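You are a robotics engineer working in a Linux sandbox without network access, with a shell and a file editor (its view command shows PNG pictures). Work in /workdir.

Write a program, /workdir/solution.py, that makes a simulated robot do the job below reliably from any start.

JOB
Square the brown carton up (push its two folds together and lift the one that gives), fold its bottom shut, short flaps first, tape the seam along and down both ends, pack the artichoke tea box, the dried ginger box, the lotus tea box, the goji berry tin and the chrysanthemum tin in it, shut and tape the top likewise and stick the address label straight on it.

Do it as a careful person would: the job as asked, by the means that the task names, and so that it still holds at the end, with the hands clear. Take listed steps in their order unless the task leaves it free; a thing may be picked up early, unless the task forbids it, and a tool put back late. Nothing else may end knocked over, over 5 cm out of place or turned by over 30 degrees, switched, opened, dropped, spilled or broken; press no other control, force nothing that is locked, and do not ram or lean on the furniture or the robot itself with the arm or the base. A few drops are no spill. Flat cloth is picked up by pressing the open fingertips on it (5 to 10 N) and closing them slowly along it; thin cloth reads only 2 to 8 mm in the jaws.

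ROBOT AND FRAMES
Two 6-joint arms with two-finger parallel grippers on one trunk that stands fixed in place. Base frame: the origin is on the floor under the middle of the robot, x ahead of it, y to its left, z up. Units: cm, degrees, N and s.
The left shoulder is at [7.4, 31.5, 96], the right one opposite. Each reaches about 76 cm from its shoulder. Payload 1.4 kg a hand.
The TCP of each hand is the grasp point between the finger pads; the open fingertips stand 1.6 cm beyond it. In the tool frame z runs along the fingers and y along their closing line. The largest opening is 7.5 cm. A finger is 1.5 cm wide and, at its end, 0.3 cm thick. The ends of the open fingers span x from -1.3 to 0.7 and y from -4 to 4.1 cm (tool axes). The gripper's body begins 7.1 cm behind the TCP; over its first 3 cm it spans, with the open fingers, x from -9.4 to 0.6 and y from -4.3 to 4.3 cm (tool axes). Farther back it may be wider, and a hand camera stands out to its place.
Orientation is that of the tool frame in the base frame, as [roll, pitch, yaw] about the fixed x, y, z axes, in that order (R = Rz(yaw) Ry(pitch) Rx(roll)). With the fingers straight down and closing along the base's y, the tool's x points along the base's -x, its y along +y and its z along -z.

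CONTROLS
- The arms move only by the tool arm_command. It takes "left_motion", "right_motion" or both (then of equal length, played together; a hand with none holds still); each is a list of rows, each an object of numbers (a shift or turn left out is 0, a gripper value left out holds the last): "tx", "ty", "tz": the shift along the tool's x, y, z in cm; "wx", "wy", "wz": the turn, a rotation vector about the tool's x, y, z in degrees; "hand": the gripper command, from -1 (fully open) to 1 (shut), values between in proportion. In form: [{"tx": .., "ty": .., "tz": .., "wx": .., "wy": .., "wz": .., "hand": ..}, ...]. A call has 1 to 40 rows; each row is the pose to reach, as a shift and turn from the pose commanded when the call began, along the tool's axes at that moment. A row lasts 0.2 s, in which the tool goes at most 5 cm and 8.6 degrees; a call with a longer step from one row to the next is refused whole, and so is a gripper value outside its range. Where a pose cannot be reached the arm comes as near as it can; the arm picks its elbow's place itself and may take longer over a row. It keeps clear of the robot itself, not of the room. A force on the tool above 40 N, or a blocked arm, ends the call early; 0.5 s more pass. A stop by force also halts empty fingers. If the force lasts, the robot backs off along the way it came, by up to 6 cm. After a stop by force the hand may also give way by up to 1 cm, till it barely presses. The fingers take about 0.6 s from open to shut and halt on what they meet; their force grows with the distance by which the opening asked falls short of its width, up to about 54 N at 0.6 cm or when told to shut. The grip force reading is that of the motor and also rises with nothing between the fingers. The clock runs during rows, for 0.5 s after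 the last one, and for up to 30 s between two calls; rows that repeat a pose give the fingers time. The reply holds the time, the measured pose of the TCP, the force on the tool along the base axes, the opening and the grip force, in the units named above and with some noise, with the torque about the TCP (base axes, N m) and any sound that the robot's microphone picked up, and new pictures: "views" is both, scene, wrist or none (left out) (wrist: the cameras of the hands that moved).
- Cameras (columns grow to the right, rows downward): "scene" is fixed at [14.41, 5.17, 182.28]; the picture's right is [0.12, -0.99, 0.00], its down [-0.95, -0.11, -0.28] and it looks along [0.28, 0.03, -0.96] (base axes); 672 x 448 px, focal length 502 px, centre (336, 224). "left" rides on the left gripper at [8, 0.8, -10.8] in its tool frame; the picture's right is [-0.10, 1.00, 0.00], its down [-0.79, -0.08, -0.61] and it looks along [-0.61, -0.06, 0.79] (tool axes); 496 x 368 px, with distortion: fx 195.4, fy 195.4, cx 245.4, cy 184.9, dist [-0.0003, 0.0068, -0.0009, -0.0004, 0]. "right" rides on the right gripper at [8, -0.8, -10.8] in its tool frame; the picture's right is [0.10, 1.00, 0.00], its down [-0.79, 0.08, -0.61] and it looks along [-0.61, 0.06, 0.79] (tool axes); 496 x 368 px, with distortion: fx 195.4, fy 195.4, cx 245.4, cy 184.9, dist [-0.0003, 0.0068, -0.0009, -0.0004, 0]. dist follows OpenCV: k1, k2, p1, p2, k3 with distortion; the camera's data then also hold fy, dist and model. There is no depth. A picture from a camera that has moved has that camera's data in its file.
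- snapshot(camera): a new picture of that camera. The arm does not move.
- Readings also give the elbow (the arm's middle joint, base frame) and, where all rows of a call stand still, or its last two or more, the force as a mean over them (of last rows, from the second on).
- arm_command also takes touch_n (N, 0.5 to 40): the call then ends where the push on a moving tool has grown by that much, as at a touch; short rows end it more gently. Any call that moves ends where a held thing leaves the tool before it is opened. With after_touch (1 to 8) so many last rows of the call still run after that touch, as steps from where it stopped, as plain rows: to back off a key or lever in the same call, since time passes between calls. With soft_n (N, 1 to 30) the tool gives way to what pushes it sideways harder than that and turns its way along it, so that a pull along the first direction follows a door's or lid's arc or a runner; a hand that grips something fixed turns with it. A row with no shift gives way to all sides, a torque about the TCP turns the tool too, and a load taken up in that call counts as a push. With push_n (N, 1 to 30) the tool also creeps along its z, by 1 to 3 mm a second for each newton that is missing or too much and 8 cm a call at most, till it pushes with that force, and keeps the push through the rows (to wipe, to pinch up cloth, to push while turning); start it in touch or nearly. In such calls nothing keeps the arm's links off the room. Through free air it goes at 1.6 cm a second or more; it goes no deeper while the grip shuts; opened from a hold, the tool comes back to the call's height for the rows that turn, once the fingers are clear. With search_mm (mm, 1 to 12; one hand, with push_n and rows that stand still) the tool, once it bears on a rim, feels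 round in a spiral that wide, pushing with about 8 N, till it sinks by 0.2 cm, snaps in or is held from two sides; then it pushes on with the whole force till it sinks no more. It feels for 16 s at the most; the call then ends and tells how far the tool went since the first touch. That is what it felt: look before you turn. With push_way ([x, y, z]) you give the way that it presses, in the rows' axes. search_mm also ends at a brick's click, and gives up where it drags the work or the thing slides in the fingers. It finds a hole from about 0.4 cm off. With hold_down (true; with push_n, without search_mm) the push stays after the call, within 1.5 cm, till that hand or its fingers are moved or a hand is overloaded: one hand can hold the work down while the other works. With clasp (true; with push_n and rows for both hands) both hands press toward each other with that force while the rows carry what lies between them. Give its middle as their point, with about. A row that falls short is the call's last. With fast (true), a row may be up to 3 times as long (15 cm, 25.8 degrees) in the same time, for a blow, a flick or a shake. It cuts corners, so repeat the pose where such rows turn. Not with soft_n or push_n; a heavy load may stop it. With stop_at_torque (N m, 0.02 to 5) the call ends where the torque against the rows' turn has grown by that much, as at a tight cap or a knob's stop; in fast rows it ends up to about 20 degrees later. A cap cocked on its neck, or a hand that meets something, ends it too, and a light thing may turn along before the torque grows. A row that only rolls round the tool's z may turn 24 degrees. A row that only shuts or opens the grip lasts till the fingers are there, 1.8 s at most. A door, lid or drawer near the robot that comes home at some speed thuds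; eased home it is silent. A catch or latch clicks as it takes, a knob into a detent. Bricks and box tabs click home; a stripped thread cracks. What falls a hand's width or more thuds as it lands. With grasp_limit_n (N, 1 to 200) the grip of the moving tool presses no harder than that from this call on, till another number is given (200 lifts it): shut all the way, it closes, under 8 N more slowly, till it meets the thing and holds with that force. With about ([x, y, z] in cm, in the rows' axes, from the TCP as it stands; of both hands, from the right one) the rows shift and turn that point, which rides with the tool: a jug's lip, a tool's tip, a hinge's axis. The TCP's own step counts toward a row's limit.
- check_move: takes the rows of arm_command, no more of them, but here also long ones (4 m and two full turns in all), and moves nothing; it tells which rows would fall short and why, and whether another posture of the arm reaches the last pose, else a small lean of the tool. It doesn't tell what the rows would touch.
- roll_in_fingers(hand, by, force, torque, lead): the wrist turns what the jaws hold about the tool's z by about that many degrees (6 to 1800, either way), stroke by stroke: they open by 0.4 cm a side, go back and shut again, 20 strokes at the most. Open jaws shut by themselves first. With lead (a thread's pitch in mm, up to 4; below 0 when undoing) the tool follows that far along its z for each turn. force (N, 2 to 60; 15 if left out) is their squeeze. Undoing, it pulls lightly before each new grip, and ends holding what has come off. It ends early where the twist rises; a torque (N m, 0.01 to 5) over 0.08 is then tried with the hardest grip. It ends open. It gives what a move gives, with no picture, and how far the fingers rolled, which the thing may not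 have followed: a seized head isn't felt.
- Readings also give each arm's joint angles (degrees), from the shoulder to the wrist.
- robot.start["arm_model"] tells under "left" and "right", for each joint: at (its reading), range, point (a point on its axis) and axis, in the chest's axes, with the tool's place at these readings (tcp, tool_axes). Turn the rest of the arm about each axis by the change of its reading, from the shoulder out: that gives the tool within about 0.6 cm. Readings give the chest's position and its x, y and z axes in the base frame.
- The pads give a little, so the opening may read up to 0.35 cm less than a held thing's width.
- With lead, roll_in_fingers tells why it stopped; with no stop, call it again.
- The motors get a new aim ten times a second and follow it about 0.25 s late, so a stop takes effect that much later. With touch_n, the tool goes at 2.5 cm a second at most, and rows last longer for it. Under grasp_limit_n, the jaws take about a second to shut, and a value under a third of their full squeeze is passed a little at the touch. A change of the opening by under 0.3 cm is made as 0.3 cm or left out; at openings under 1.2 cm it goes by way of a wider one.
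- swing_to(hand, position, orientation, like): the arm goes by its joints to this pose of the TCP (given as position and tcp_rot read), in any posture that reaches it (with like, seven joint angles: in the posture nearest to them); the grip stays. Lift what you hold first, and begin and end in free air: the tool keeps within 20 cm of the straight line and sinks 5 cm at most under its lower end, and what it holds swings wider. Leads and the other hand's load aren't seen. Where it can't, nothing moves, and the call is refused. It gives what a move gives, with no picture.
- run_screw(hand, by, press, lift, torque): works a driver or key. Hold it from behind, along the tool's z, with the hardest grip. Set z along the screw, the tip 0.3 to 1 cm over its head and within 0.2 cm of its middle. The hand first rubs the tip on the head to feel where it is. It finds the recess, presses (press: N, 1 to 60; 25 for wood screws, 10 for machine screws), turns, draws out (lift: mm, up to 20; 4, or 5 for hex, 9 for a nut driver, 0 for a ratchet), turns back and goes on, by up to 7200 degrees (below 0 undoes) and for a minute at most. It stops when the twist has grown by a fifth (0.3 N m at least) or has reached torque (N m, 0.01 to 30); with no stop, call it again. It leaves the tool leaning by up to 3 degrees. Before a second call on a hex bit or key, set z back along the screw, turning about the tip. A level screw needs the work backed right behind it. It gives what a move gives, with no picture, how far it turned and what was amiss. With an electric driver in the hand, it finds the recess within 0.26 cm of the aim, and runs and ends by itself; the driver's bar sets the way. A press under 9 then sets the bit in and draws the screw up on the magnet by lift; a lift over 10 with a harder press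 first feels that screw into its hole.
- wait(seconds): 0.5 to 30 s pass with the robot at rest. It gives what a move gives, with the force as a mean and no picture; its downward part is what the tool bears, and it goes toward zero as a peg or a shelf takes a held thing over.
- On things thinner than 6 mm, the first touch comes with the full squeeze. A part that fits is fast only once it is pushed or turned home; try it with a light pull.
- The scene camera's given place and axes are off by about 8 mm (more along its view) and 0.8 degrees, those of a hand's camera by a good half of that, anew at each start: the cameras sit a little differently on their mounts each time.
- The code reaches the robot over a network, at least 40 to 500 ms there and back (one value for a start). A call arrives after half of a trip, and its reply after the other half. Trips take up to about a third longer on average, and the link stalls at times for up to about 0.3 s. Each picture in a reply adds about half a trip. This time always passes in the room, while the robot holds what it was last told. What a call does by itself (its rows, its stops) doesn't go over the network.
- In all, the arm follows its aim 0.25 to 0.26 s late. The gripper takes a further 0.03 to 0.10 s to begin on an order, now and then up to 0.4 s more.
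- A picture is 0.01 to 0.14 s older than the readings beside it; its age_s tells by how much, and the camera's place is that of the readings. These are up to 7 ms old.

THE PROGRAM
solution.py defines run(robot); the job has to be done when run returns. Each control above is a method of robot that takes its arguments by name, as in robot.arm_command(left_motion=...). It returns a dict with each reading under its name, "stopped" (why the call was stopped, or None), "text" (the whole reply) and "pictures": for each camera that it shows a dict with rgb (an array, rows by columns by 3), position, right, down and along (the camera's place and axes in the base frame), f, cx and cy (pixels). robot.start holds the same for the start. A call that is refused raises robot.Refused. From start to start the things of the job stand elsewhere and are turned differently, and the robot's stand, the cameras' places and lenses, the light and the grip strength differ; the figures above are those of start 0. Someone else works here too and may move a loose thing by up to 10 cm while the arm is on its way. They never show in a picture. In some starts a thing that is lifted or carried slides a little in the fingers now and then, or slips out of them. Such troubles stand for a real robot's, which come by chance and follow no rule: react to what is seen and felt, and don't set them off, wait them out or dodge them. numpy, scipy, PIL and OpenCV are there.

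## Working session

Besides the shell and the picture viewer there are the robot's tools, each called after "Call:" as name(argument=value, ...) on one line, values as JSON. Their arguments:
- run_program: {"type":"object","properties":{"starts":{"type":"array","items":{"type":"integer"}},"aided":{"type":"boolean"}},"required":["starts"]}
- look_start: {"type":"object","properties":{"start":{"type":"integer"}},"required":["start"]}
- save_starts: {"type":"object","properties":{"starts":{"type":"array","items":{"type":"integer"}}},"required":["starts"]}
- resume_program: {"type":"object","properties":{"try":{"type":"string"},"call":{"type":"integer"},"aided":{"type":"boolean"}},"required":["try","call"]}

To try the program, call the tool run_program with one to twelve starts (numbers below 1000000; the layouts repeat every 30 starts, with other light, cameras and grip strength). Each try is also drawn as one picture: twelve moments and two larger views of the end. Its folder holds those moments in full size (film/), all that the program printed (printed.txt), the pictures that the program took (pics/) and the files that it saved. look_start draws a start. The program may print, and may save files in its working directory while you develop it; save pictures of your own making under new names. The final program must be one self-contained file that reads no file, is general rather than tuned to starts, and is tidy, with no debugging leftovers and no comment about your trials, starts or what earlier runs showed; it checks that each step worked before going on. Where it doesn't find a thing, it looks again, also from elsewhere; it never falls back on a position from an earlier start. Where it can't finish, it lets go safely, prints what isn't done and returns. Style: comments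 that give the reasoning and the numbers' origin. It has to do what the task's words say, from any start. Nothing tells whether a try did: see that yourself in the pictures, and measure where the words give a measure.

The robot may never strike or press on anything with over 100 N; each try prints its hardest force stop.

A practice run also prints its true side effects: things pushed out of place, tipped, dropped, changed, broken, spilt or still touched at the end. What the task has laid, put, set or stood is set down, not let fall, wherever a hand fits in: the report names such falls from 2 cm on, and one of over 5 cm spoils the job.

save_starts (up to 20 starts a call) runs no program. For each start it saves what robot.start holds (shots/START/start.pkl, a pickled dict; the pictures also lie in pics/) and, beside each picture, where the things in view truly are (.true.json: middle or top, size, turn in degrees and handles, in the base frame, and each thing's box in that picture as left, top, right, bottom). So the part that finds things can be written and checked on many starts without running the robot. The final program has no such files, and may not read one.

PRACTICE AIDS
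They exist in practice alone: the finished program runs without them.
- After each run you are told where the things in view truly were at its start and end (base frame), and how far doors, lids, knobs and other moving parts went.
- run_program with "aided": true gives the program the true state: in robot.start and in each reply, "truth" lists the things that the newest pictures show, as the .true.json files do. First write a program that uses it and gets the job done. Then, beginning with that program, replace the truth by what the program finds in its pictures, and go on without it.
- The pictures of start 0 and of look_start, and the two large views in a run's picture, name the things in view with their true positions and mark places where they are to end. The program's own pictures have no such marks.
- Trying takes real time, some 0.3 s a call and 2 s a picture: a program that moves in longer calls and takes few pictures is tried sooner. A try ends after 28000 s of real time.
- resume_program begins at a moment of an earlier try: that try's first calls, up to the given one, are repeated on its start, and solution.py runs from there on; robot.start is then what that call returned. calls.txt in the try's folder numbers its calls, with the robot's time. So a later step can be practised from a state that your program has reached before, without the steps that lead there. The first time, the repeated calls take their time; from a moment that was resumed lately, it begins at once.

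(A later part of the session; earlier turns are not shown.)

```bash
cd /workdir && cat src/c_move.py src/e_see.py
```

```text
# ---------------------------------------------------------------- moving the arms

STIFFNESS = vec(80, 80, 80, 10, 10, 10)  # N m per radian, from how far the tool gives under a known force
ROW_S = 0.2
CLEAR, APART = 3, 7  # gaps kept on the way: to things, and between the arms (the robot itself halts at 5)


class Trouble(Exception):
    """A step has not worked."""


def other(side):
    return 'right' if side == 'left' else 'left'


class Arms:
    """Moves the arms to poses in the base frame. The joints are soft, so the pose sent (the
    aim) lies beyond the pose wanted (the goal) by what the push and the load will bend them."""

    def __init__(self, robot, obstacles):
        self.robot, self.obstacles, self.reply = robot, obstacles, robot.start
        self.chain = {s: Chain(robot.start, s) for s in SIDES}
        self.fault = {s: np.zeros(6) for s in SIDES}  # what the joints' readings are off by; the cameras find it
        self.read = {s: self.reading(s) for s in SIDES}
        self.goal, self.aim = dict(self.read), dict(self.read)
        self.adrift = set()  # arms whose aim the robot has changed on its own
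        self.load = dict.fromkeys(SIDES)  # a weight as an upward force, and its point in the tool frame
        self.held = dict.fromkeys(SIDES, np.zeros((0, 4)))  # balls in the tool frame
        self.dice = np.random.default_rng(0)

    def call(self, control, **args):
        self.reply = getattr(self.robot, control)(**args)
        self.read = {s: self.reading(s) for s in SIDES}
        trace(self, control, self.reply)  #D
        return self.reply

    def reading(self, side):
        angles = self.reply[side + '_tcp_rot']
        return Pose(self.reply[side + '_position'], Rotation.from_euler('xyz', angles, degrees=True).as_matrix())

    def pose(self, side):
        """Where the tool truly is."""
        chain, q = self.chain[side], np.array(self.reply[side + '_joint angles'])[JOINTS]
        read, true = chain.poses([q, q + self.fault[side]])
        return true @ read.inv() @ self.read[side]

    def tip(self, side):
        return self.pose(side) @ TIP

    def width(self, side):
        return self.reply[side + '_width']

    def hand(self, side):
        return np.vstack([hand_balls(self.width(side)), self.held[side]])

    def balls(self, side, pose):
        return self.chain[side].body(self.chain[side].solve([pose]), self.hand(side))

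    def aims(self, side, goals):
        chain, aims = self.chain[side], []
        for goal, q in zip(goals, chain.solve(goals)):
            now, bend = chain.pose(q), -self.fault[side]
            for force, at in filter(None, (goal.push, self.load[side])):
                points, axes = chain.links(q)
                bend = bend + np.degrees(np.cross(axes, (now @ at - points) / 100) @ force / STIFFNESS)
            aims.append(chain.pose(q + bend) @ now.inv() @ goal)
        return aims

    def move(self, **args):
        if not self.try_move(**args):
            raise Trouble('an arm was held up')

    def try_move(self, speed=20, spin=40, opening=None, late=False, rest=0, **args):
        """Straight lines through the poses given as left= and right= (cm/s, for all or for each; degrees/s), then so
        many rows of rest. The fingers take their opening at once, or late. Tells whether the arms went all the way."""
        goals = {s: args.pop(s) for s in SIDES if s in args}
        goals = {s: [g] if isinstance(g, Pose) else g for s, g in goals.items()}
        ways = {s: self.aims(s, g) for s, g in goals.items()}
        rows = {s: [self.aim[s]] for s in ways}
        for k, pace in enumerate(np.broadcast_to(speed, max(map(len, ways.values())))):
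            legs = {s: (rows[s][-1], way[min(k, len(way) - 1)]) for s, way in ways.items()}
            far, round_ = np.max([a.gap(b) for a, b in legs.values()], axis=0)
            count = max(1, math.ceil(max(far / pace, round_ / spin) / ROW_S - 1e-6))
            for s, (a, b) in legs.items():
                rows[s] += [a.toward(b, (i + 1) / count) for i in range(count)]
        rows = {s: r[1:] + r[-1:] * rest for s, r in rows.items()}
        count = len(next(iter(rows.values())))
        for first in range(0, count, 40):
            part = {s: r[first:first + 40] for s, r in rows.items()}
            reply = self.call('arm_command', **{s + '_motion': [self.row(s, pose, None if late and k < count - 3 else opening)
                                                                for k, pose in enumerate(part[s], first)] for s in part}, **args)
            self.goal.update({s: goals[s][-1] for s in part})
            self.aim.update({s: part[s][-1] for s in part})
            if reply['stopped'] or 'out of reach' in reply['text']:
                for s in SIDES if reply['stopped'] else part:
                    self.lose_aim(s, part.get(s), reply)
                return False
        return True

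    def lose_aim(self, side, rows, reply):
        """After a stop the robot keeps both tools where they are; after a row out of reach, it aims about at that row."""
        short = re.search(r'out of reach[^\n]*?row (\d+)', reply['text'])
        self.goal[side] = self.pose(side)
        if short and not reply['stopped']:
            self.aim[side] = rows[min(max(int(short[1]) - 2, 0), len(rows) - 1)]
        else:
            self.aim[side], = self.aims(side, [self.goal[side]])
        self.adrift.add(side)

    def row(self, side, pose, opening):
        step = self.aim[side].inv() @ pose
        row = dict(zip(('tx', 'ty', 'tz', 'wx', 'wy', 'wz'), map(float, np.r_[step.p, turn_of(step.R)].round(4))))
        if opening and side in opening:
            row['hand'] = float(np.clip(1 - 2 * opening[side] / 7.5, -1, 1))
        return row

    def grip(self, side, opening, **args):
        self.try_move(**{side: self.goal[side]}, opening={side: opening}, rest=2, **args)
        return self.width(side)

    def wait(self, seconds):
        self.call('wait', seconds=seconds)

    def regain_aim(self, side):
        """Rows count from the robot's aim; swing_to sets that outright. Only in free air."""
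        aim, = self.aims(side, [self.goal[side]])
        self.adrift.discard(side)
        try:
            self.call('swing_to', hand=side, position=aim.p.tolist(),
                      orientation=Rotation.from_matrix(aim.R).as_euler('xyz', degrees=True).tolist(),
                      like=self.reply[side + '_joint angles'])
            self.aim[side] = aim
        except self.robot.Refused:
            self.aim[side], = self.aims(side, [self.pose(side)])

    def travel(self, opening=None, **goals):
        """Through free air to these poses, round whatever is in the way; both arms at once where they can.
        The fingers move only at the end, lest they shut on something in passing."""
        for _ in range(3):
            for side in sorted(self.adrift & set(goals)):
                self.regain_aim(side)
            blocks = self.obstacles()
            if len(goals) == 2 and self.together(goals, blocks, opening):
                return
            order = sorted(goals, key=lambda s: -gap_between(self.balls(s, goals[s]), self.balls(other(s), self.goal[other(s)]))[0])
            if all(self.follow({s: self.route(s, goals[s], blocks, self.balls(other(s), self.goal[other(s)]))}, opening) for s in order):
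                return
            for side in sorted(self.adrift & set(goals)):
                self.try_move(**{side: self.pose(side) + 2 * Z}, speed=8)
        raise Trouble('an arm cannot get where it has to go')

    def together(self, goals, blocks, opening):
        routes = {s: self.route(s, goals[s], blocks, None) for s in SIDES}
        count = max(rows[-1] for _, rows, _ in routes.values())
        left, right = (self.chain[s].body(resample(*routes[s][:2], count), self.hand(s)) for s in SIDES)
        gaps = gap_between(left, right)
        return gaps.min() > min(APART, gaps[0], gaps[-1]) - 0.5 and self.follow(routes, opening)

    def follow(self, routes, opening):
        count = max(rows[-1] for _, rows, _ in routes.values())
        ways = {s: self.chain[s].poses(resample(Q, rows, count))[1:-1] + [goal] for s, (Q, rows, goal) in routes.items()}
        return self.try_move(**ways, speed=24, spin=42, opening=opening, late=True)

    def route(self, side, goal, blocks, other_arm):
        """The way on which the joints turn evenly if that is free, else the best of many ways
        over two points in between. Gives postures, the rows it takes to get to each, and the goal."""
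        chain, start = self.chain[side], self.goal[side]
        ends = chain.solve([start, goal])
        best = np.linspace(*ends, 4)
        cost, = self.shortfall(side, best[None], blocks, other_arm)
        for spread in (6, 10, 14, 5, 3):
            if cost <= 0:
                break
            shifts = self.dice.normal(0, spread / 2, (40, 2, 3)) + [0, 0, 0.7 * spread]
            if spread > 5:
                bases = [start.toward(goal, share) for pair in self.dice.uniform(0, 0.35, (40, 2)) for share in (pair[0], 1 - pair[1])]
            else:
                bases, shifts = chain.poses(best[1:3]) * 40, shifts - [0, 0, 0.5 * spread]
            vias = chain.solve([base + shift for base, shift in zip(bases, shifts.reshape(-1, 3))])
            vias = np.clip(vias, chain.low + 4, chain.high - 4).reshape(40, 2, 6)
            ways = np.concatenate([np.tile(ends[0], (40, 1, 1)), vias, np.tile(ends[1], (40, 1, 1))], 1)
            costs = self.shortfall(side, ways, blocks, other_arm)
            pick = np.argmin(costs + 1e-4 * np.linalg.norm(np.diff(ways, axis=1), axis=2).sum(1))
            if costs[pick] < cost:
                best, cost = ways[pick], costs[pick]
        if cost > 0: note('route', side, 'short by %.1f' % cost)  #D
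        Q = np.vstack([np.linspace(a, b, 12, endpoint=False) for a, b in zip(best, best[1:])] + [ends[1:]])
        poses = chain.poses(Q)
        steps = [a.gap(b) for a, b in zip(poses, poses[1:])]
        return Q, np.cumsum([0] + [max(far / 4.2, round_ / 7.6, 1e-6) for far, round_ in steps]), goal

    def shortfall(self, side, ways, blocks, other_arm):
        """By how much each way comes too near to anything. Near its ends it may be as near as they are."""
        shares = np.linspace(0, 1, 9, endpoint=False)[:, None]
        Q = (ways[:, :-1, None] * (1 - shares) + ways[:, 1:, None] * shares).reshape(len(ways), -1, 6)
        Q = np.concatenate([Q, ways[:, -1:]], 1)
        balls = self.chain[side].body(Q.reshape(-1, 6), self.hand(side))[:, 4:]
        gaps = [block.gap(balls) - CLEAR for block in blocks]
        if other_arm is not None:
            gaps.append(gap_between(balls, other_arm) - APART)
        gaps = np.reshape(gaps, (-1, *Q.shape[:2]))
        places = balls[:, :, :3].mean(1).reshape(*Q.shape[:2], 3)
        wanted = np.minimum(0, np.minimum(*(gaps[..., k, None] + 0.1 * np.linalg.norm(places - places[:, k, None], axis=2) for k in (0, -1))))
        return np.maximum(wanted - 0.4 - gaps, 0).max((0, 2))

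    def ease(self, side, poses, blocks, hand):
        """How comfortable poses are: the gap to things in cm, or less if a joint is near its end (8 degrees count 1 cm)."""
        chain = self.chain[side]
        Q = chain.solve(poses)
        balls = chain.body(Q, hand)[:, 4:]
        return np.min([chain.margin(Q) / 8] + [block.gap(balls) for block in blocks], axis=0)


def resample(Q, rows, count):
    at = np.linspace(0, rows[-1], max(2, math.ceil(count) + 1))
    return np.column_stack([np.interp(at, rows, q) for q in Q.T])


# ---------------------------------------------------------------- pictures

# Colours as (log red/green, log green/blue) after white balance, and how far they scatter.
WOOD = vec(0.30, 0.37)
COLOURS = dict(green=((-0.36, 0.36), 0.22), pink=((0.36, -0.14), 0.16), red=((1.05, 0.12), (0.5, 0.25)),
               yellow=((0.1, 1.15), (0.12, 0.45)), orange=((0.55, 0.95), (0.22, 0.33)))


def soft(v):
    """A smooth step from 0 to 1 about v = 0."""
    return 0.5 + 0.5 * np.tanh(v)


class View:
    """One picture with, for each material, how much each pixel looks like it."""

    def __init__(self, name, picture, cast=(0, 0)):
        self.read = Pose(picture['position'], nearest_rotation(np.column_stack([picture[k] for k in ('right', 'down', 'along')])))
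        self.f, self.centre = picture['f'], vec(picture['cx'], picture['cy'])
        self.dist = picture.get('dist', np.zeros(5))
        self.rgb = cv2.GaussianBlur(picture['rgb'].astype(np.float32), (0, 0), 0.7) + 6
        log = np.log(cv2.GaussianBlur(self.rgb, (0, 0), 0.8))
        self.light = log.mean(2) - np.percentile(log.mean(2), 97)
        self.chroma = log[..., :2] - log[..., 1:]
        self.name, self.cast, self.maps = name, cast, {}
        self.hidden = np.zeros((math.ceil(log.shape[0] / 6), math.ceil(log.shape[1] / 6)), bool)  # by the arms, in cells of 6 pixels

    def project(self, camera, points):
        """Pixels of points; those behind the camera or far outside the picture go to (-99, -99)."""
        local = camera.inv() @ points
        ahead = local[..., 2:] > 0.55 * np.linalg.norm(local[..., :2], axis=-1, keepdims=True) + 0.5
        flat = local[..., :2] / np.where(ahead, local[..., 2:], 1e3)
        r2 = (flat ** 2).sum(-1, keepdims=True)
        k1, k2, p1, p2, k3 = self.dist
        flat = flat * (1 + r2 * (k1 + r2 * (k2 + r2 * k3)) + 2 * flat @ [[p2], [p1]]) + r2 * vec(p2, p1)
        return np.where(ahead, flat * self.f + self.centre, -99)

    def inside(self, pixels, margin=3):
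        return ((pixels > margin) & (pixels < vec(*self.light.shape[::-1]) - 1 - margin)).all(-1)

    def hide(self, camera, balls, parts):
        rows, columns = np.indices(self.hidden.shape) * 6 + 2.5
        flat = (np.c_[columns.ravel(), rows.ravel()] - self.centre) / self.f
        points = camera @ np.c_[flat * (1 - self.dist[1] * (flat ** 2).sum(1, keepdims=True) ** 2), np.ones(len(flat))]
        hidden = behind_balls(balls, camera.p, points) | np.isfinite(entries(parts, camera.p, points).min(1))
        self.hidden = cv2.dilate(hidden.reshape(self.hidden.shape).astype(np.uint8), np.ones((3, 3))) > 0

    def free(self, pixels):
        cells = np.clip(pixels // 6, 0, np.array(self.hidden.shape[::-1]) - 1).astype(int)
        return ~self.hidden[cells[..., 1], cells[..., 0]]

    def colour_cast(self):
        """From the table, which is most of the brown in front of the robot, and the least yellow of it."""
        pixels = self.project(self.read, np.array([[(x, y, TABLE) for x in range(32, 80)] for y in range(-40, 40)]))
        chroma = sample(self.chroma, pixels)[self.inside(pixels) & (sample(self.light, pixels) > -2)]
        chroma = chroma[np.linalg.norm(chroma - WOOD, axis=1) < 0.2]
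        yellowness = chroma[:, 1] - chroma[:, 0]
        return np.median(chroma[yellowness <= np.percentile(yellowness, 70)], 0) - WOOD

    def map(self, material):
        if material not in self.maps:
            chroma, lit = self.chroma - self.cast, soft((self.light + 2.5) / 0.25)
            if material in ('card', 'wood'):
                yellower = cv2.GaussianBlur(chroma[..., 1] - chroma[..., 0], (0, 0), 1) - (WOOD[1] - WOOD[0])
                like = soft((0.13 - abs(yellower - 0.04)) / 0.03) * soft((chroma.sum(2) - 0.38) / 0.06) * lit
                if material == 'card':  # it is yellower than the table by 0.07, but less so in the light that the table throws back
                    like *= 0.45 + 0.55 * soft((yellower - 0.03) / 0.025)
            elif material == 'white':
                like = soft((0.19 - np.linalg.norm(chroma, axis=2)) / 0.05) * soft((self.light + 0.55) / 0.2)
            elif material in ('dark', 'finger'):
                like = np.maximum(soft((0.42 - np.linalg.norm(chroma, axis=2)) / 0.12) * soft((-0.9 - self.light) / 0.3), 1 - lit)
            else:
                middle, spread = COLOURS[material]
                like = soft((1.15 - np.linalg.norm((chroma - middle) / spread, axis=2)) / 0.3) * lit
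            self.maps[material] = like.astype(np.float32)
        return self.maps[material]


def sample(image, pixels):
    """The picture's values at a table of pixels."""
    if not pixels.size:
        return np.zeros(pixels.shape[:2] + image.shape[2:])
    return cv2.remap(image, pixels.astype(np.float32), None, cv2.INTER_LINEAR, borderMode=cv2.BORDER_REPLICATE)


class Solid:
    """A convex body in its own axes: the planes of its faces, and its edges with the faces that meet in them."""

    def __init__(self, corners):
        hull = ConvexHull(corners)
        self.planes = np.unique(hull.equations.round(4) + 0.0, axis=0)
        pairs = [(i, k, j) for i, around in enumerate(hull.neighbors) for k, j in enumerate(around)
                 if i < j and hull.equations[i, :3] @ hull.equations[j, :3] < 0.9999]
        self.ends = hull.points[[np.delete(hull.simplices[i], k) for i, k, _ in pairs]]
        self.faces = hull.equations[[[i, j] for i, _, j in pairs]]


@functools.lru_cache(None)
def cuboid(*size):
    return Solid(np.array(list(itertools.product(*[(-s / 2, s / 2) for s in size]))))


def prism(outline, low, high):
    return Solid(np.array([(x, y, z) for x, y in outline for z in (low, high)]))


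def cylinder(radius, low, high):
    return prism([(1.006 * radius * cos(a), 1.006 * radius * sin(a)) for a in range(0, 360, 15)], low, high)


# A solid at a pose. One without a material only hides what lies behind it.
Part = collections.namedtuple('Part', 'solid pose material owner', defaults=[None])


def entries(parts, eye, points):
    """Where the rays from the eye through the points enter each part, as a share of the way (inf: never)."""
    normals = np.vstack([part.solid.planes[:, :3] @ part.pose.R.T for part in parts])
    heights = np.concatenate([part.solid.planes @ np.r_[part.pose.inv() @ eye, 1] for part in parts])
    first = np.cumsum([0] + [len(part.solid.planes) for part in parts[:-1]])
    rates = (points - eye) @ normals.T + 1e-12
    shares = -heights / rates
    enter = np.maximum.reduceat(np.where(rates < 0, shares, -np.inf), first, 1)
    leave = np.minimum.reduceat(np.where(rates > 0, shares, np.inf), first, 1)
    return np.where((enter < leave) & (enter > 0), enter, np.inf)


def behind_balls(balls, eye, points):
    rays, centres = points - eye, balls[:, :3] - eye
    along = rays / np.linalg.norm(rays, axis=1, keepdims=True) @ centres.T
    return (((centres ** 2).sum(1) - along ** 2 < balls[:, 3] ** 2) & (along > 0)).any(1)


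class Outline:
    """Points on the parts' visible contours in one view, about every 6 pixels."""

    def __init__(self, view, camera, parts, everywhere=False):
        eye, rows = camera.p, []
        for k, part in enumerate(parts):
            facing = part.solid.faces @ np.r_[part.pose.inv() @ eye, 1] > 0
            contour = (facing[:, 0] != facing[:, 1]) & bool(part.material)
            ends = part.pose @ part.solid.ends[contour]
            rows.append(np.c_[ends.reshape(-1, 6), part.solid.faces[contour, :, :3].sum(1) @ part.pose.R.T, np.full(len(ends), k)])
        rows = np.vstack(rows)
        counts = np.ceil(np.linalg.norm(rows[:, 3:6] - rows[:, :3], axis=1) / 0.35).astype(int)
        shares = np.concatenate([(np.arange(n) + 0.5) / n for n in counts])[:, None]
        rows = np.repeat(rows, counts, 0)
        points = rows[:, :3] + shares * (rows[:, 3:6] - rows[:, :3])
        pixels = view.project(camera, points)
        steps = np.linalg.norm(view.project(camera, points + (rows[:, 3:6] - rows[:, :3]) / np.repeat(counts, counts)[:, None]) - pixels, axis=1)
        keep = view.inside(pixels) & (np.diff(np.cumsum(np.minimum(steps, 6)) // 6, prepend=0) > 0)
        rows, points, pixels = rows[keep], points[keep], pixels[keep]
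        outward = np.cross(rows[:, 3:6] - rows[:, :3], points - eye)
        outward *= (np.sign((outward * rows[:, 6:9]).sum(1)) / np.linalg.norm(outward, axis=1))[:, None]
        normals = (outward @ camera.R)[:, :2]
        scale = view.f / (camera.inv() @ points)[:, 2] / np.linalg.norm(normals, axis=1)  # pixels per cm
        own = rows[:, 9].astype(int)
        behind = entries(parts, eye, points + outward * (2.5 / scale)[:, None])
        keep = (behind.min(1) > 1 - 0.6 / np.linalg.norm(points - eye, axis=1)) & (entries(parts, eye, points + 0.02 * outward).min(1) > 0.995)
        materials = np.array([str(part.material) for part in parts])
        inner = np.isfinite(behind.min(1)) & (materials[behind.argmin(1)] == materials[own])  # the same material lies behind
        keep &= np.where(materials[own] == 'finger', ~inner, view.free(pixels) | everywhere)
        self.part, self.points, self.pixels, self.outward, self.scale = own[keep], points[keep], pixels[keep], outward[keep], scale[keep]
        self.normals = (normals / np.linalg.norm(normals, axis=1, keepdims=True))[keep]
        self.material, self.inner = materials[self.part], inner[keep]

    def match(self, view, reach):
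        """The four best edges in the picture across each point: their offsets in pixels, and strengths from 0 to 1."""
        steps = np.arange(-reach - 4, reach + 5)
        lines = self.pixels[:, None] + steps[:, None] * self.normals[:, None]
        aside = 1.5 * self.normals[:, None, ::-1] * [1, -1]
        colour = sum(sample(view.rgb, lines + k * aside) for k in (-1, 0, 1))
        change = (colour[:, 5:-3] - colour[:, 3:-5]) / (colour[:, 5:-3] + colour[:, 3:-5] + 60)
        contrast = np.sqrt(change.mean(2) ** 2 + 12 * change.var(2))
        slope = np.linalg.norm(colour[:, 5:-3] - colour[:, 3:-5], axis=2) * np.sqrt(contrast / (abs(change.mean(2)) + 0.3 * contrast + 1e-6))
        like = np.zeros(lines.shape[:2])
        for material in set(self.material):
            like[self.material == material] = sample(view.map(material), lines[self.material == material])
        within, beyond = (like[:, :-8] + like[:, 1:-7] + like[:, 2:-6]) / 3, (like[:, 6:-2] + like[:, 7:-1] + like[:, 8:]) / 3
        strength = contrast ** 2 / (contrast ** 2 + 0.04 ** 2) * np.where(self.inner[:, None], 0.6 * np.maximum(within, beyond), within * (1 - 0.8 * beyond))
        before, here, after = slope[:, :-2], slope[:, 1:-1], slope[:, 2:]
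        free = view.inside(lines[:, 5:-5], 1) & (view.free(lines[:, 5:-5]) | (self.material == 'finger')[:, None])
        strength = strength[:, 1:-1] * ((here >= before) & (here > after) & free)
        offsets = steps[5:-5] + 0.5 * (before - after) / np.minimum(before + after - 2 * here, -1e-6)
        best = np.argsort(-strength, 1)[:, :4]
        return np.clip(np.take_along_axis(offsets, best, 1), -reach, reach), np.take_along_axis(strength, best, 1)
```

```bash
cd /workdir && cat lg.sh tr.sh src/e_truth.py src/z_dev.py && grep -H "^.*tape [0-9?]" runs/031_start*/log.txt | cut -c1-200
```

```text
#!/bin/bash
# lg.sh run from-regex to-regex [width]
sed -n "/$2/,/${3:-ZZZZ}/p" runs/$1/log.txt | grep -v 'moved (-\?0.[0-2] -\?0.[0-2] -\?0.[0-9])' | sed 's/ hand out of reach, approached as far as the arm can: row [0-9]*//; s/ C([^)]*)//; s/ t90//; s/ z86.6//; s/\([ (-]\)0\./\1./g; s/-\.0/0/g; s/ w\(1\.[01]\|\.27\|3.16\|2.18\)[0-9]*//g' | cut -c1-${4:-170}
#!/bin/bash
# tr.sh RUN : steps and troubles of each start
for d in runs/$1_start*; do echo -n "${d##*start}: "; grep -E "^== |TROUBLE|GAVE|Error|tape ok|^variant|label off" $d/log.txt | sed -E 's/^== ([0-9]+|end)[^:]*: call ([0-9]+), clock ([0-9]+).*/[\1 c\2 t\3]/; s/TROUBLE /!/; s/the //g; s/^variant //' | tr '\n' ' ' | sed 's/\[0 c1 t[0-9]*\] \[1 c[0-9]* t[0-9]*\] //'; echo; done


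# ---------------- development layer: logs against the truth, resume ----------------
import json, time, os, pickle, base64, zlib, builtins
np.set_printoptions(suppress=True, linewidth=200)
_LOG = open('log.txt', 'w'); _DAT = open('dat.jsonl', 'w')
DEV = dict(n=0, T={}, new={}, pic=0, second='')
def note(*a):
    _LOG.write(' '.join(map(str, a)) + '\n'); _LOG.flush()
def f1(v): return '(' + ' '.join('%.1f' % x for x in v) + ')'
def dump(**kw):
    _DAT.write(json.dumps(kw, default=lambda a: a.tolist()) + '\n'); _DAT.flush()
def trace(arms, control, r):
    DEV['n'] += 1
    if r.get('clock', 0) > globals().get('LIMIT', 1500): raise RuntimeError('out of time')
    new = {t['name'].replace('brown carton ', ''): t for t in r.get('truth', [])}
    DEV['new'] = dict(DEV['new'] if control == 'snapshot' else {}, **new); DEV['T'].update(new)
    extra = [l[:260] for l in r['text'].split('\n') if l and not l.startswith(('left_', 'right_', 'chest', 'clock', 'left joints', 'right joints', 'stopped')) and 'stops so far' not in l]
    if control != 'snapshot' and (extra or r['stopped']): note('   >>', DEV['n'], (r['stopped'] or '')[:200], *extra)
    dump(n=DEV['n'], control=control, extra=extra, r={k: v for k, v in r.items() if k not in ('pictures', 'text', 'arm_model')})
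def flaps():
    return ' '.join('%s=%.0f' % (''.join(w[0] for w in n.split()), t['now']) for n, t in DEV['T'].items() if 'now' in t and (n == 'back wall' and abs(t['now'] - 90) > 4 or 'flap' in n and abs(t['now']) > 5 and abs(t['now'] - 90) > 1.5))
def carton_truth(c):
    T = DEV['T']; t = T['brown carton']; c = c.copy(); second = c.flaps['lower', 'near'] > 45
    yaw = yaw_of(c.place) + wrap(t['yaw'] + 90 - yaw_of(c.place), 180); R = turn(yaw * Z)
    for n in ('left wall', 'right wall', 'back wall'):
        if n in DEV['new'] or n in T and n == 'back wall': c.shear = 180 - T[n]['now'] if n == 'back wall' else T[n]['now']; break
    if second: c.shear = 90
    p = vec(*t['centre']) + R @ (-7.5 * cos(c.shear) * Y + (0 if c.lying else (-1 if second else 1) * (7.5 * sin(c.shear) + .175)) * X)
    c.place = spot(*p[:2], yaw)
    for wall, n in dict(left='left', right='right', near='back' if second else 'front', far='front' if second else 'back').items():
        k = '%s %s flap' % (n, 'top' if second else 'bottom')
        if k in T: c.flaps['upper', wall] = T[k]['now']
    return c
def thing_truth(name):
    t = DEV['T'].get({'tape gun': 'red tape gun'}.get(name, name))
    return t and Pose(t['centre'], turn(t['yaw'] * Z)) @ {'tape gun': Pose([14.1, -4.9, 0]), 'address label': Pose(R=turn(90 * Z))}.get(name, Pose())
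def off_truth(k):
    if 'brown carton' not in DEV['T']: return ''
    t = carton_truth(k).place
    return 'D%s t%.0f' % (f1([*(k.place.inv() @ t.p)[:2], wrap(yaw_of(t) - yaw_of(k.place))]), DEV['T']['brown carton']['tilt'])
def show(job, tag, *more):
    a, o = job.arms, '%d %s' % (DEV['n'], tag)
    for h in SIDES:
        e = a.tip(h) - a.goal[h] @ TIP
        if a.goal[h].gap(REST[h])[0] > 1: o += ' |%s%s' % (h[0], f1(job.carton.place.R.T @ e)) + (' w%.2f' % a.width(h) if .1 < a.width(h) < 7.3 else '')
    o += ' ' + off_truth(job.carton)
    for m in more:
        if m in DEV['T']: t = DEV['T'][m]; o += ' %s y%.0f t%.0f' % (f1(job.carton.place.inv() @ vec(*t['centre'])), wrap(t['yaw'] - yaw_of(job.carton.place) - 90, 180), t['tilt'])
    note(o, flaps(), *[m for m in more if m not in DEV['T']])
def show_look(job, name):
    e, c = job.eyes, job.carton; o = '%d  see %s q%.2f/%d %s' % (DEV['n'], name[:6], e.quality(name), e.seen.get(name, (0, 0))[1], DEV['second'] if DEV['second'] != '0/1' else '')
    if name == 'carton':
        o += ' %s sh%.0f f%s %s %s' % (f1([*c.place.p[:2], yaw_of(c.place)]), c.shear, str([round(c.flaps['upper', w]) for w in OUT]).replace(', ', ','), off_truth(c), flaps())
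    elif name in job.world.holder: g = job.world.places[name] @ job.grips[name]; o += ' slid' + f1([*g.p, *turn_of(g.R)])
    else:
        p, t = e.place(name), thing_truth(name); o += ' ' + f1([*p.p, yaw_of(p)]) + (' D' + f1([*(t.p - p.p), wrap(yaw_of(t) - yaw_of(p), 180) * (name not in TINS)]) if t else '')
    note(o)
def film(job, *cams):
    for c in cams or ['scene']:
        trace(job.arms, 'snapshot', job.arms.robot.snapshot(camera=c)); dump(pic=c, n=DEV['n'], tag='film', expect=expected(job.world))
def expected(w):
    w = w.carton; return w and dict(p=w.place.p, yaw=yaw_of(w.place), lying=w.lying, shear=w.shear, flaps=list(w.flaps.values()))
def fake(robot): return hasattr(type(robot), 'FAKE')


def pack_state(job):
    a, w, e = job.arms, job.world, job.eyes
    def plain(v):
        if isinstance(v, Pose): return ('Pose', v.p, v.R, v.push)
        if isinstance(v, Carton): return ('Carton', {k: plain(x) for k, x in vars(v).items()})
        if isinstance(v, dict): return {k: plain(x) for k, x in v.items()}
        if isinstance(v, list): return [plain(x) for x in v]
        return v
    d = dict(T=DEV['T'], model={k: DEV['start'][k] for k in ('arm_model', 'chest position')},
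             arms={k: getattr(a, k) for k in ('aim', 'goal', 'fault', 'adrift', 'load', 'held', 'read', 'reply')}, world=vars(w),
             eyes={k: getattr(e, k) for k in ('casts', 'mount', 'skew', 'slots', 'cov', 'postures')},
             job={k: v for k, v in vars(job).items() if k not in ('arms', 'world', 'eyes')})
    d['arms']['reply'] = {k: v for k, v in a.reply.items() if k not in ('pictures', 'truth')}
    return dict(n=DEV['n'], blob=base64.b64encode(zlib.compress(pickle.dumps(plain(d)))).decode())
def open_state(s):
    def rich(v):
        if isinstance(v, tuple) and v and isinstance(v[0], str) and v[0] == 'Pose': p = Pose(v[1], v[2]); p.push = v[3]; return p
        if isinstance(v, tuple) and v and isinstance(v[0], str) and v[0] == 'Carton': c = Carton(None); vars(c).update(rich(v[1])); return c
        if isinstance(v, dict): return {k: rich(x) for k, x in v.items()}
        if isinstance(v, list): return [rich(x) for x in v]
        return v
    return dict(rich(pickle.loads(zlib.decompress(base64.b64decode(s['blob'])))), n=s['n'])
class Resumed:
    def __init__(s, robot, d): s._r = robot; s.start = dict(d['arms']['reply'], **d['model'])
    def __getattr__(s, k): return getattr(s._r, k)
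def resumed_job(robot, d):
    robot = Resumed(robot, d); init = Eyes.__init__
    Eyes.__init__ = lambda s, robot, arms, world: vars(s).update(robot=robot, arms=arms, world=world, views=[], seen={}, left_out=set())
    job = Job(robot); Eyes.__init__ = init
    for k in ('arms', 'world', 'eyes'): vars(getattr(job, k)).update(d[k])
    vars(job).update(d['job']); DEV.update(n=d['n'], T=d['T'], start=robot.start)
    return job
def run(robot):
    R = min(RESUME, key=lambda r: abs(r['clock'] - robot.start['clock']) + norm(vec(*r['right']) - robot.start['right_position'])) if robot.start['clock'] > 1 else None
    if R: job = resumed_job(robot, open_state(R['state'])); note('resumed', R['run'], 'clock %.1f, was %.1f' % (robot.start['clock'], R['clock']))
    else: DEV['start'] = robot.start; job = Job(robot)
    if fake(robot): robot.job = job
    t0 = time.process_time()
    try:
        for k, (name, step) in enumerate(job.steps()):
            if R and k < R['step']: continue
            if k >= globals().get('STOP', 99): break
            job.arms.wait(0.5); r = job.arms.reply
            dump(step=k, name=name, clock=r['clock'], right=r['right_position'], state=pack_state(job))
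            note('== %d %s: call %d, clock %.0f, cpu %.1f' % (k, name, DEV['n'], r['clock'], time.process_time() - t0)); job.attempt(step)
        job.arms.wait(0.5); r = job.arms.reply
        dump(step=k if k >= globals().get('STOP', 99) else k + 1, name='end', clock=r['clock'], right=r['right_position'], state=pack_state(job))
        note('== end: call %d, clock %.0f, cpu %.1f' % (DEV['n'], job.arms.reply['clock'], time.process_time() - t0))
    except Trouble as e:
        note('GAVE UP', e, 'clock %.0f' % job.arms.reply['clock'])
        if fake(robot): raise
    except Exception:
        import traceback; note(traceback.format_exc()[-1500:])
        if fake(robot): raise
runs/031_start0/log.txt:tape 0000000999900000069999 011011 000000
runs/031_start1/log.txt:tape 0000001999900000039999 000000 000000
runs/031_start1/log.txt:tape 9999999999999999999999 998999 999999
runs/031_start13/log.txt:tape 0000001999900000089999 001000 000000
runs/031_start17/log.txt:tape 0000000999000000099990 100000 000000
runs/031_start17/log.txt:tape 0000000999900000099999 133114 000000
runs/031_start18/log.txt:tape 0000000999900000099999 000000 000000
runs/031_start2/log.txt:tape 0000000999900000099999 112111 000000
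runs/031_start21/log.txt:tape 0000000999000000079990 000000 000000
runs/031_start21/log.txt:tape 7788898899967889989999 890791 878988
runs/031_start24/log.txt:tape 9999999999999999888999 999999 999999
runs/031_start24/log.txt:tape 0000000999900000019999 ?11121 000000
runs/031_start26/log.txt:tape 0000000999900000099999 154244 000000
runs/031_start4/log.txt:tape 9999999999999999999999 000000 799899
runs/031_start4/log.txt:tape 9999999999999999999999 855997 356466
runs/031_start7/log.txt:tape 0000000999900000099999 000000 000000
runs/031_start7/log.txt:tape 9999999999999999999999 195494 877766
```

```bash
cd /workdir && for s in 4 21 7 24 1; do echo "--- $s"; grep -n -B9 "^tape [0-9?]" runs/031_start$s/log.txt | grep -E "roller|top|taped|tape [0-9]|>>" | cut -c1-220; done; cat tmp/pics.py; cat tmp/mo.py
```

```text
--- 4
74-   >> 174  heard: rip, rip
75-175 roller |l(-0.0 -0.1 -0.0) w2.18 |r(0.2 0.1 0.1) D(-1.1 -0.3 0.7) t90  (-0.1 -10.4 1.4)
76-   >> 176  heard: rip, rip, rip, rip, rip
77-176 top |l(-0.0 1.4 -2.6) w2.18 |r(0.2 0.1 0.1) D(-1.1 -0.3 0.7) t90  (-0.2 12.7 -1.8)
78-   >> 177  heard: snap
79-177 taped |l(0.2 0.1 0.7) w2.18 |r(0.2 0.1 0.1) D(-1.1 -0.4 0.7) t90 
83:tape 9999999999999999999999 000000 799899
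197-   >> 454  heard: rip, rip, rip
198-455 roller |l(-0.1 -0.1 -0.1) w2.18 |r(0.1 0.1 0.2) D(-1.0 -0.2 0.4) t90  (-0.2 -10.4 1.4)
199-   >> 456  heard: rip, rip, rip, rip, rip
200-456 top |l(-0.1 1.0 -2.1) w2.18 |r(0.1 0.1 0.2) D(-1.0 -0.2 0.4) t90  (-0.2 12.3 -1.3)
201-   >> 457  heard: rip, snap
202-457 taped |l(-0.0 0.1 0.1) w2.18 |r(0.1 0.1 0.2) D(-1.0 -0.2 0.4) t90 
206:tape 9999999999999999999999 855997 356466
--- 21
74-   >> 174  left hand out of reach, approached as far as the arm can: row 7 (row 7: the arm would meet the other arm; short by 2.3 cm and 0.0 degrees)
76-   >> 176  the right forearm leant on something, up to 4 N
77-   >> 177  the right forearm leant on something, up to 5 N
82:tape 0000000999000000079990 000000 000000
184-   >> 423  heard: rip, rip
185-424 roller |l(-0.2 -0.2 -0.1) w2.19 |r(0.0 0.1 -0.0) D(-0.3 0.1 0.1) t90  (-0.5 -10.4 1.4)
186-   >> 425  heard: rip, rip, rip, rip, rip
187-425 top |l(0.0 1.2 -1.4) w2.19 |r(0.0 0.1 -0.0) D(-0.3 0.1 0.1) t90  (0.1 12.5 -0.7)
188-   >> 426  heard: rip, snap
189-426 taped |l(0.3 0.1 -0.1) w2.19 |r(0.0 0.1 -0.0) D(-0.3 0.1 0.1) t90 
193:tape 7788898899967889989999 890791 878988
--- 7
68-   >> 144  left hand out of reach, approached as far as the arm can: row 5 (row 5: the arm would meet the other arm; short by 0.4 cm and 1.0 degrees) the right forearm leant on something, up to 5 N
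70-   >> 146  the right forearm leant on something, up to 9 N
71-   >> 147  the right forearm leant on something, up to 8 N
72-   >> 148  the right forearm leant on something, up to 7 N
77:tape 0000000999900000099999 000000 000000
174-   >> 386  heard: rip, rip
175-387 roller |l(-0.2 -0.3 -0.2) w2.18 |r(0.2 0.0 0.1) D(0.9 0.4 0.9) t90  (-0.5 -10.7 1.2)
176-   >> 388  heard: rip, rip, rip, rip, rip
177-388 top |l(-0.2 1.0 -2.1) w2.18 |r(0.2 0.0 0.1) D(0.8 0.3 0.9) t90  (-0.2 12.4 -1.5)
178-   >> 389  heard: rip, snap
179-389 taped |l(0.2 0.3 0.1) w2.18 |r(0.2 0.0 0.2) D(0.8 0.3 0.9) t90 
183:tape 9999999999999999999999 195494 877766
--- 24
67-   >> 144  heard: rip, rip
68-145 roller |l(0.1 -0.1 -0.1) w2.18 |r(0.3 0.0 0.0) D(0.1 0.8 0.4) t90  (0.1 -10.5 1.3)
69-   >> 146  heard: rip, rip, rip, rip, rip
70-146 top |l(0.0 1.2 -2.6) w2.18 |r(0.3 0.0 0.0) D(0.1 0.8 0.4) t90  (-0.3 12.2 -1.7)
71-   >> 147  heard: rip, snap
72-147 taped |l(0.1 0.3 0.1) w2.18 |r(0.3 0.0 0.1) D(-0.0 0.8 0.4) t90 
76:tape 9999999999999999888999 999999 999999
194-   >> 460  left hand out of reach, approached as far as the arm can: row 6 (row 6: the arm would meet the other arm; short by 2.7 cm and 6.0 degrees)
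196-   >> 462  the right forearm leant on something, up to 6 N
197-   >> 463  right hand out of reach, approached as far as the arm can: row 8 (row 8: joint 4 at its end (1 is at the shoulder); short by 0.8 cm and 0.0 degrees) the right forearm leant on something, up to 7 N
202:tape 0000000999900000019999 ?11121 000000
--- 1
72-   >> 164  left hand out of reach, approached as far as the arm can: row 6 (row 6: the arm would meet the other arm; short by 0.5 cm and 1.0 degrees)
74-   >> 166  left hand out of reach, approached as far as the arm can: row 1 (row 1: the arm would meet the other arm; short by 1.3 cm and 3.0 degrees)
79:tape 0000001999900000039999 000000 000000
190-   >> 442  heard: rip, rip, rip
191-443 roller |l(0.1 0.0 0.1) w2.18 |r(0.2 -0.1 0.1) D(-0.3 0.2 1.7) t90  (0.2 -10.3 1.6)
192-   >> 444  heard: rip, rip, rip, rip, rip
193-444 top |l(-0.2 1.2 -1.9) w2.18 |r(0.2 -0.1 0.1) D(-0.3 0.2 1.7) t90  (-0.2 12.3 -0.9)
194-   >> 445  heard: rip, rip, snap, rip, snap
195-446 taped |l(0.3 -0.0 0.2) w2.18 |r(0.2 -0.1 0.1) D(-0.3 0.2 1.7) t90 
199:tape 9999999999999999999999 998999 999999
"""pics.py RUN N1 N2 ... -> file names of the pictures taken at those calls"""
import sys,json,glob
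run=sys.argv[1]; D=[json.loads(l) for l in open('/workdir/runs/%s/dat.jsonl'%run)]
P=[d for d in D if 'pic' in d]; F=sorted(glob.glob('/workdir/runs/%s/pics/*.png'%run))
F=[f for f in F if not f.split('/')[-1].startswith('000_')]
m={d['n']:f for d,f in zip(P,F)}
for a in sys.argv[2:]:
    if '-' in a: lo,hi=map(int,a.split('-')); print(*[f for n,f in m.items() if lo<=n<=hi])
    else: print(m[int(a)])
import cv2, numpy as np, sys, os
# usage: mo.py out cols scale files...
out,cols,sc=sys.argv[1],int(sys.argv[2]),float(sys.argv[3])
ims=[]
for f in sys.argv[4:]:
    im=cv2.imread(f); 
    ims.append((im,os.path.basename(f)[:-4]))
h=int(max(i.shape[0] for i,_ in ims)*sc); w=int(max(i.shape[1] for i,_ in ims)*sc)
rows=(len(ims)+cols-1)//cols
M=np.zeros((rows*h,cols*w,3),np.uint8)
for k,(im,n) in enumerate(ims):
    im=cv2.resize(im,None,fx=sc,fy=sc,interpolation=cv2.INTER_AREA if sc<1 else cv2.INTER_CUBIC)[:h,:w]
    cv2.putText(im,n,(3,13),0,0.45,(0,255,255),1,cv2.LINE_AA)
    M[k//cols*h:k//cols*h+im.shape[0],k%cols*w:k%cols*w+im.shape[1]]=im
cv2.imwrite(out,M)
```

```bash
cd /workdir && python3 tmp/pics.py 031_start4 178-186 | tr ' ' '\n' | tail -4; python3 tmp/mo.py tmp/a.png 4 0.8 $(python3 tmp/pics.py 031_start4 183-187 | tr ' ' '\n' | grep -E "left|right") $(python3 tmp/pics.py 031_start4 463-467 | tr ' ' '\n' | grep -E "left|right") $(python3 tmp/pics.py 031_start21 432-436 | tr ' ' '\n' | grep -E "left|right") $(python3 tmp/pics.py 031_start7 395-399 | tr ' ' '\n' | grep -E "left|right") $(python3 tmp/pics.py 031_start24 153-157 | tr ' ' '\n' | grep -E "left|right") $(python3 tmp/pics.py 031_start1 452-456 | tr ' ' '\n' | grep -E "left|right")
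```

```text
/workdir/runs/031_start4/pics/207_scene.png
/workdir/runs/031_start4/pics/208_left.png
```

View /workdir/tmp/a.png

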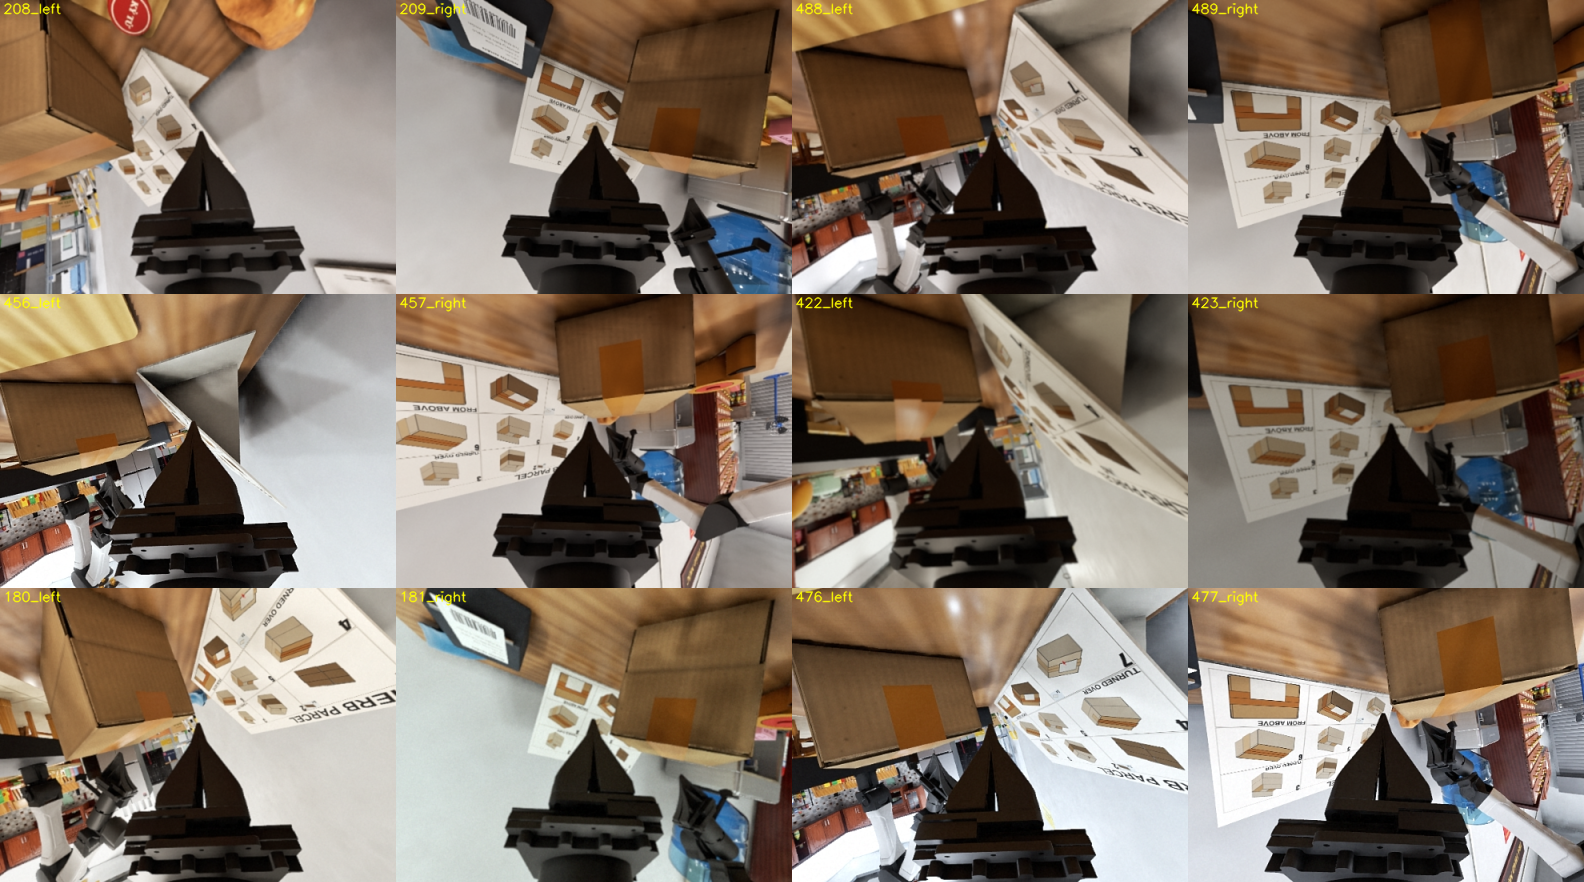

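```bash
cd /workdir && for s in 4 21 7 24 1 17; do echo "--- $s"; grep -E "heard|roller|taped|TROUBLE" runs/031_start$s/log.txt | sed 's/|r([^)]*)//; s/ w2.1[0-9]//' | cut -c1-110 | tr '\n' ';' | sed 's/   >> //g; s/heard: //g; s/ t90//g'; echo; done; ls exp | tr '\n' ' '; grep -n "heard" runs/024_*/log.txt | cut -c1-150 | head -40
```

```text
--- 4
160  rip;160 roller |l(-0.2 0.2 -0.8)  w3.17 D(-0.8 -0.3 0.2)  (-0.7 2.4 1.2);161  rip, rip, snap;174  rip, rip;175 roller |l(-0.0 -0.1 -0.0)  D(-1.1 -0.3 0.7)  (-0.1 -10.4 1.4);176  rip, rip, rip, rip, rip;177  snap;177 taped |l(0.2 0.1 0.7)  D(-1.1 -0.4 0.7) ;TROUBLE the chrysanthemum tin is not between the fingers;TROUBLE the chrysanthemum tin has slipped out;290  thud;440  rip;440 roller |l(-0.3 0.2 -0.8)  w3.20 D(-0.9 -0.3 0.0)  (-0.7 2.4 1.2);441  rip, snap;454  rip, rip, rip;455 roller |l(-0.1 -0.1 -0.1)  D(-1.0 -0.2 0.4)  (-0.2 -10.4 1.4);456  rip, rip, rip, rip, rip;457  rip, snap;457 taped |l(-0.0 0.1 0.1)  D(-1.0 -0.2 0.4) ;TROUBLE the label is still on the feeder;TROUBLE the label is still on the feeder;TROUBLE an arm cannot get where it has to go;
--- 21
160  rip;160 roller |l(-0.1 0.1 -0.8)  w3.19 D(-0.3 -0.1 1.4)  (-0.4 2.4 1.2);161  rip, snap;TROUBLE an arm was held up;409  rip;409 roller |l(-0.3 -0.1 -0.8)  w3.19 D(-0.4 -0.2 0.8)  (-0.8 2.1 1.2);410  rip, rip, snap;423  rip, rip;424 roller |l(-0.2 -0.2 -0.1)  D(-0.3 0.1 0.1)  (-0.5 -10.4 1.4);425  rip, rip, rip, rip, rip;426  rip, snap;426 taped |l(0.3 0.1 -0.1)  D(-0.3 0.1 0.1) ;TROUBLE the label is still on the feeder;TROUBLE an arm cannot get where it has to go;TROUBLE an arm cannot get where it has to go;
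--- 7
130  rip;130 roller |l(-0.1 -0.0 -0.8)  w3.18 D(0.4 0.4 0.3)  (-0.5 2.2 1.2);131  rip, rip, snap;TROUBLE an arm was held up;372  rip;372 roller |l(-0.3 0.1 -0.8)  w3.18 D(0.6 0.1 0.0)  (-0.7 2.2 1.2);373  rip, rip, snap;386  rip, rip;387 roller |l(-0.2 -0.3 -0.2)  D(0.9 0.4 0.9)  (-0.5 -10.7 1.2);388  rip, rip, rip, rip, rip;389  rip, snap;389 taped |l(0.2 0.3 0.1)  D(0.8 0.3 0.9) ;TROUBLE the carton has moved;TROUBLE the carton has moved;TROUBLE the carton has moved;
--- 24
130 roller |l(-0.2 0.2 -0.8)  w3.19 D(-0.0 0.8 2.1)  (-0.6 2.3 1.2);131  rip, rip, snap;144  rip, rip;145 roller |l(0.1 -0.1 -0.1)  D(0.1 0.8 0.4)  (0.1 -10.5 1.3);146  rip, rip, rip, rip, rip;147  rip, snap;147 taped |l(0.1 0.3 0.1)  D(-0.0 0.8 0.4) ;TROUBLE the carton is not as expected;397 roller |l(-0.0 0.1 -0.2) D(0.1 0.8 0.8) ftf=42 (-0.1 2.4 1.7);TROUBLE the tape does not hold the flaps;446  rip;446 roller |l(-0.3 0.1 -0.9)  w3.19 D(0.0 0.9 1.0)  (-0.8 2.3 1.1);447  rip, rip, snap;TROUBLE an arm was held up;TROUBLE the carton is not as expected;TROUBLE the carton is not as expected;TROUBLE the carton is not as expected;
--- 1
150  rip;150 roller |l(-0.1 0.1 -0.5)  w3.20 D(-0.5 0.3 1.2)  (-0.3 2.4 1.5);151  rip, rip, snap;TROUBLE an arm was held up;305 stopped in row 5 (left hand): the held thing left the tool; the commanded pose is now the measured o;TROUBLE the artichoke tea box has slipped out;TROUBLE the carton is not as expected;428  rip;428 roller |l(-0.2 0.0 -0.7)  w3.20 D(-0.3 0.3 1.5)  (-0.5 2.2 1.2);429  rip, rip, snap;442  rip, rip, rip;443 roller |l(0.1 0.0 0.1)  D(-0.3 0.2 1.7)  (0.2 -10.3 1.6);444  rip, rip, rip, rip, rip;445  rip, rip, snap, rip, snap;446 taped |l(0.3 -0.0 0.2)  D(-0.3 0.2 1.7) ;TROUBLE the label is still on the feeder;TROUBLE an arm cannot get where it has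 to go;TROUBLE an arm cannot get where it has to go;
--- 17
161  rip;161 roller |l(0.1 0.4 0.0)  w3.22 D(-0.3 -0.2 2.5)  (0.1 2.5 2.0);162  rip, rip, snap;TROUBLE an arm was held up;TROUBLE the lotus tea box does not stay in place;TROUBLE the carton has moved;479  rip;479 roller |l(-0.2 0.0 -0.4)  w3.17 D(0.4 -0.6 1.0)  (-0.4 2.2 1.5);480  rip, rip, snap;TROUBLE an arm was held up;TROUBLE the label is still on the feeder;TROUBLE an arm cannot get where it has to go;570  thud;
c1.py e1.py e10.py e11.py e12.py e13.py e14.py e15.py e2.py e3.py e4.py e5.py e6.py e7.py e8.py e9.py q1.py 1:   >> 123  heard: rip
2:   >> 124  heard: rip, rip
7:   >> 132  heard: snap
15:   >> 147  left hand out of reach, approached as far as the arm can: row 7 (row 7: the arm would meet the other arm; short by 0.5 cm and 1.0 degree
19:   >> 151  heard: rip
21:   >> 153  heard: snap
```

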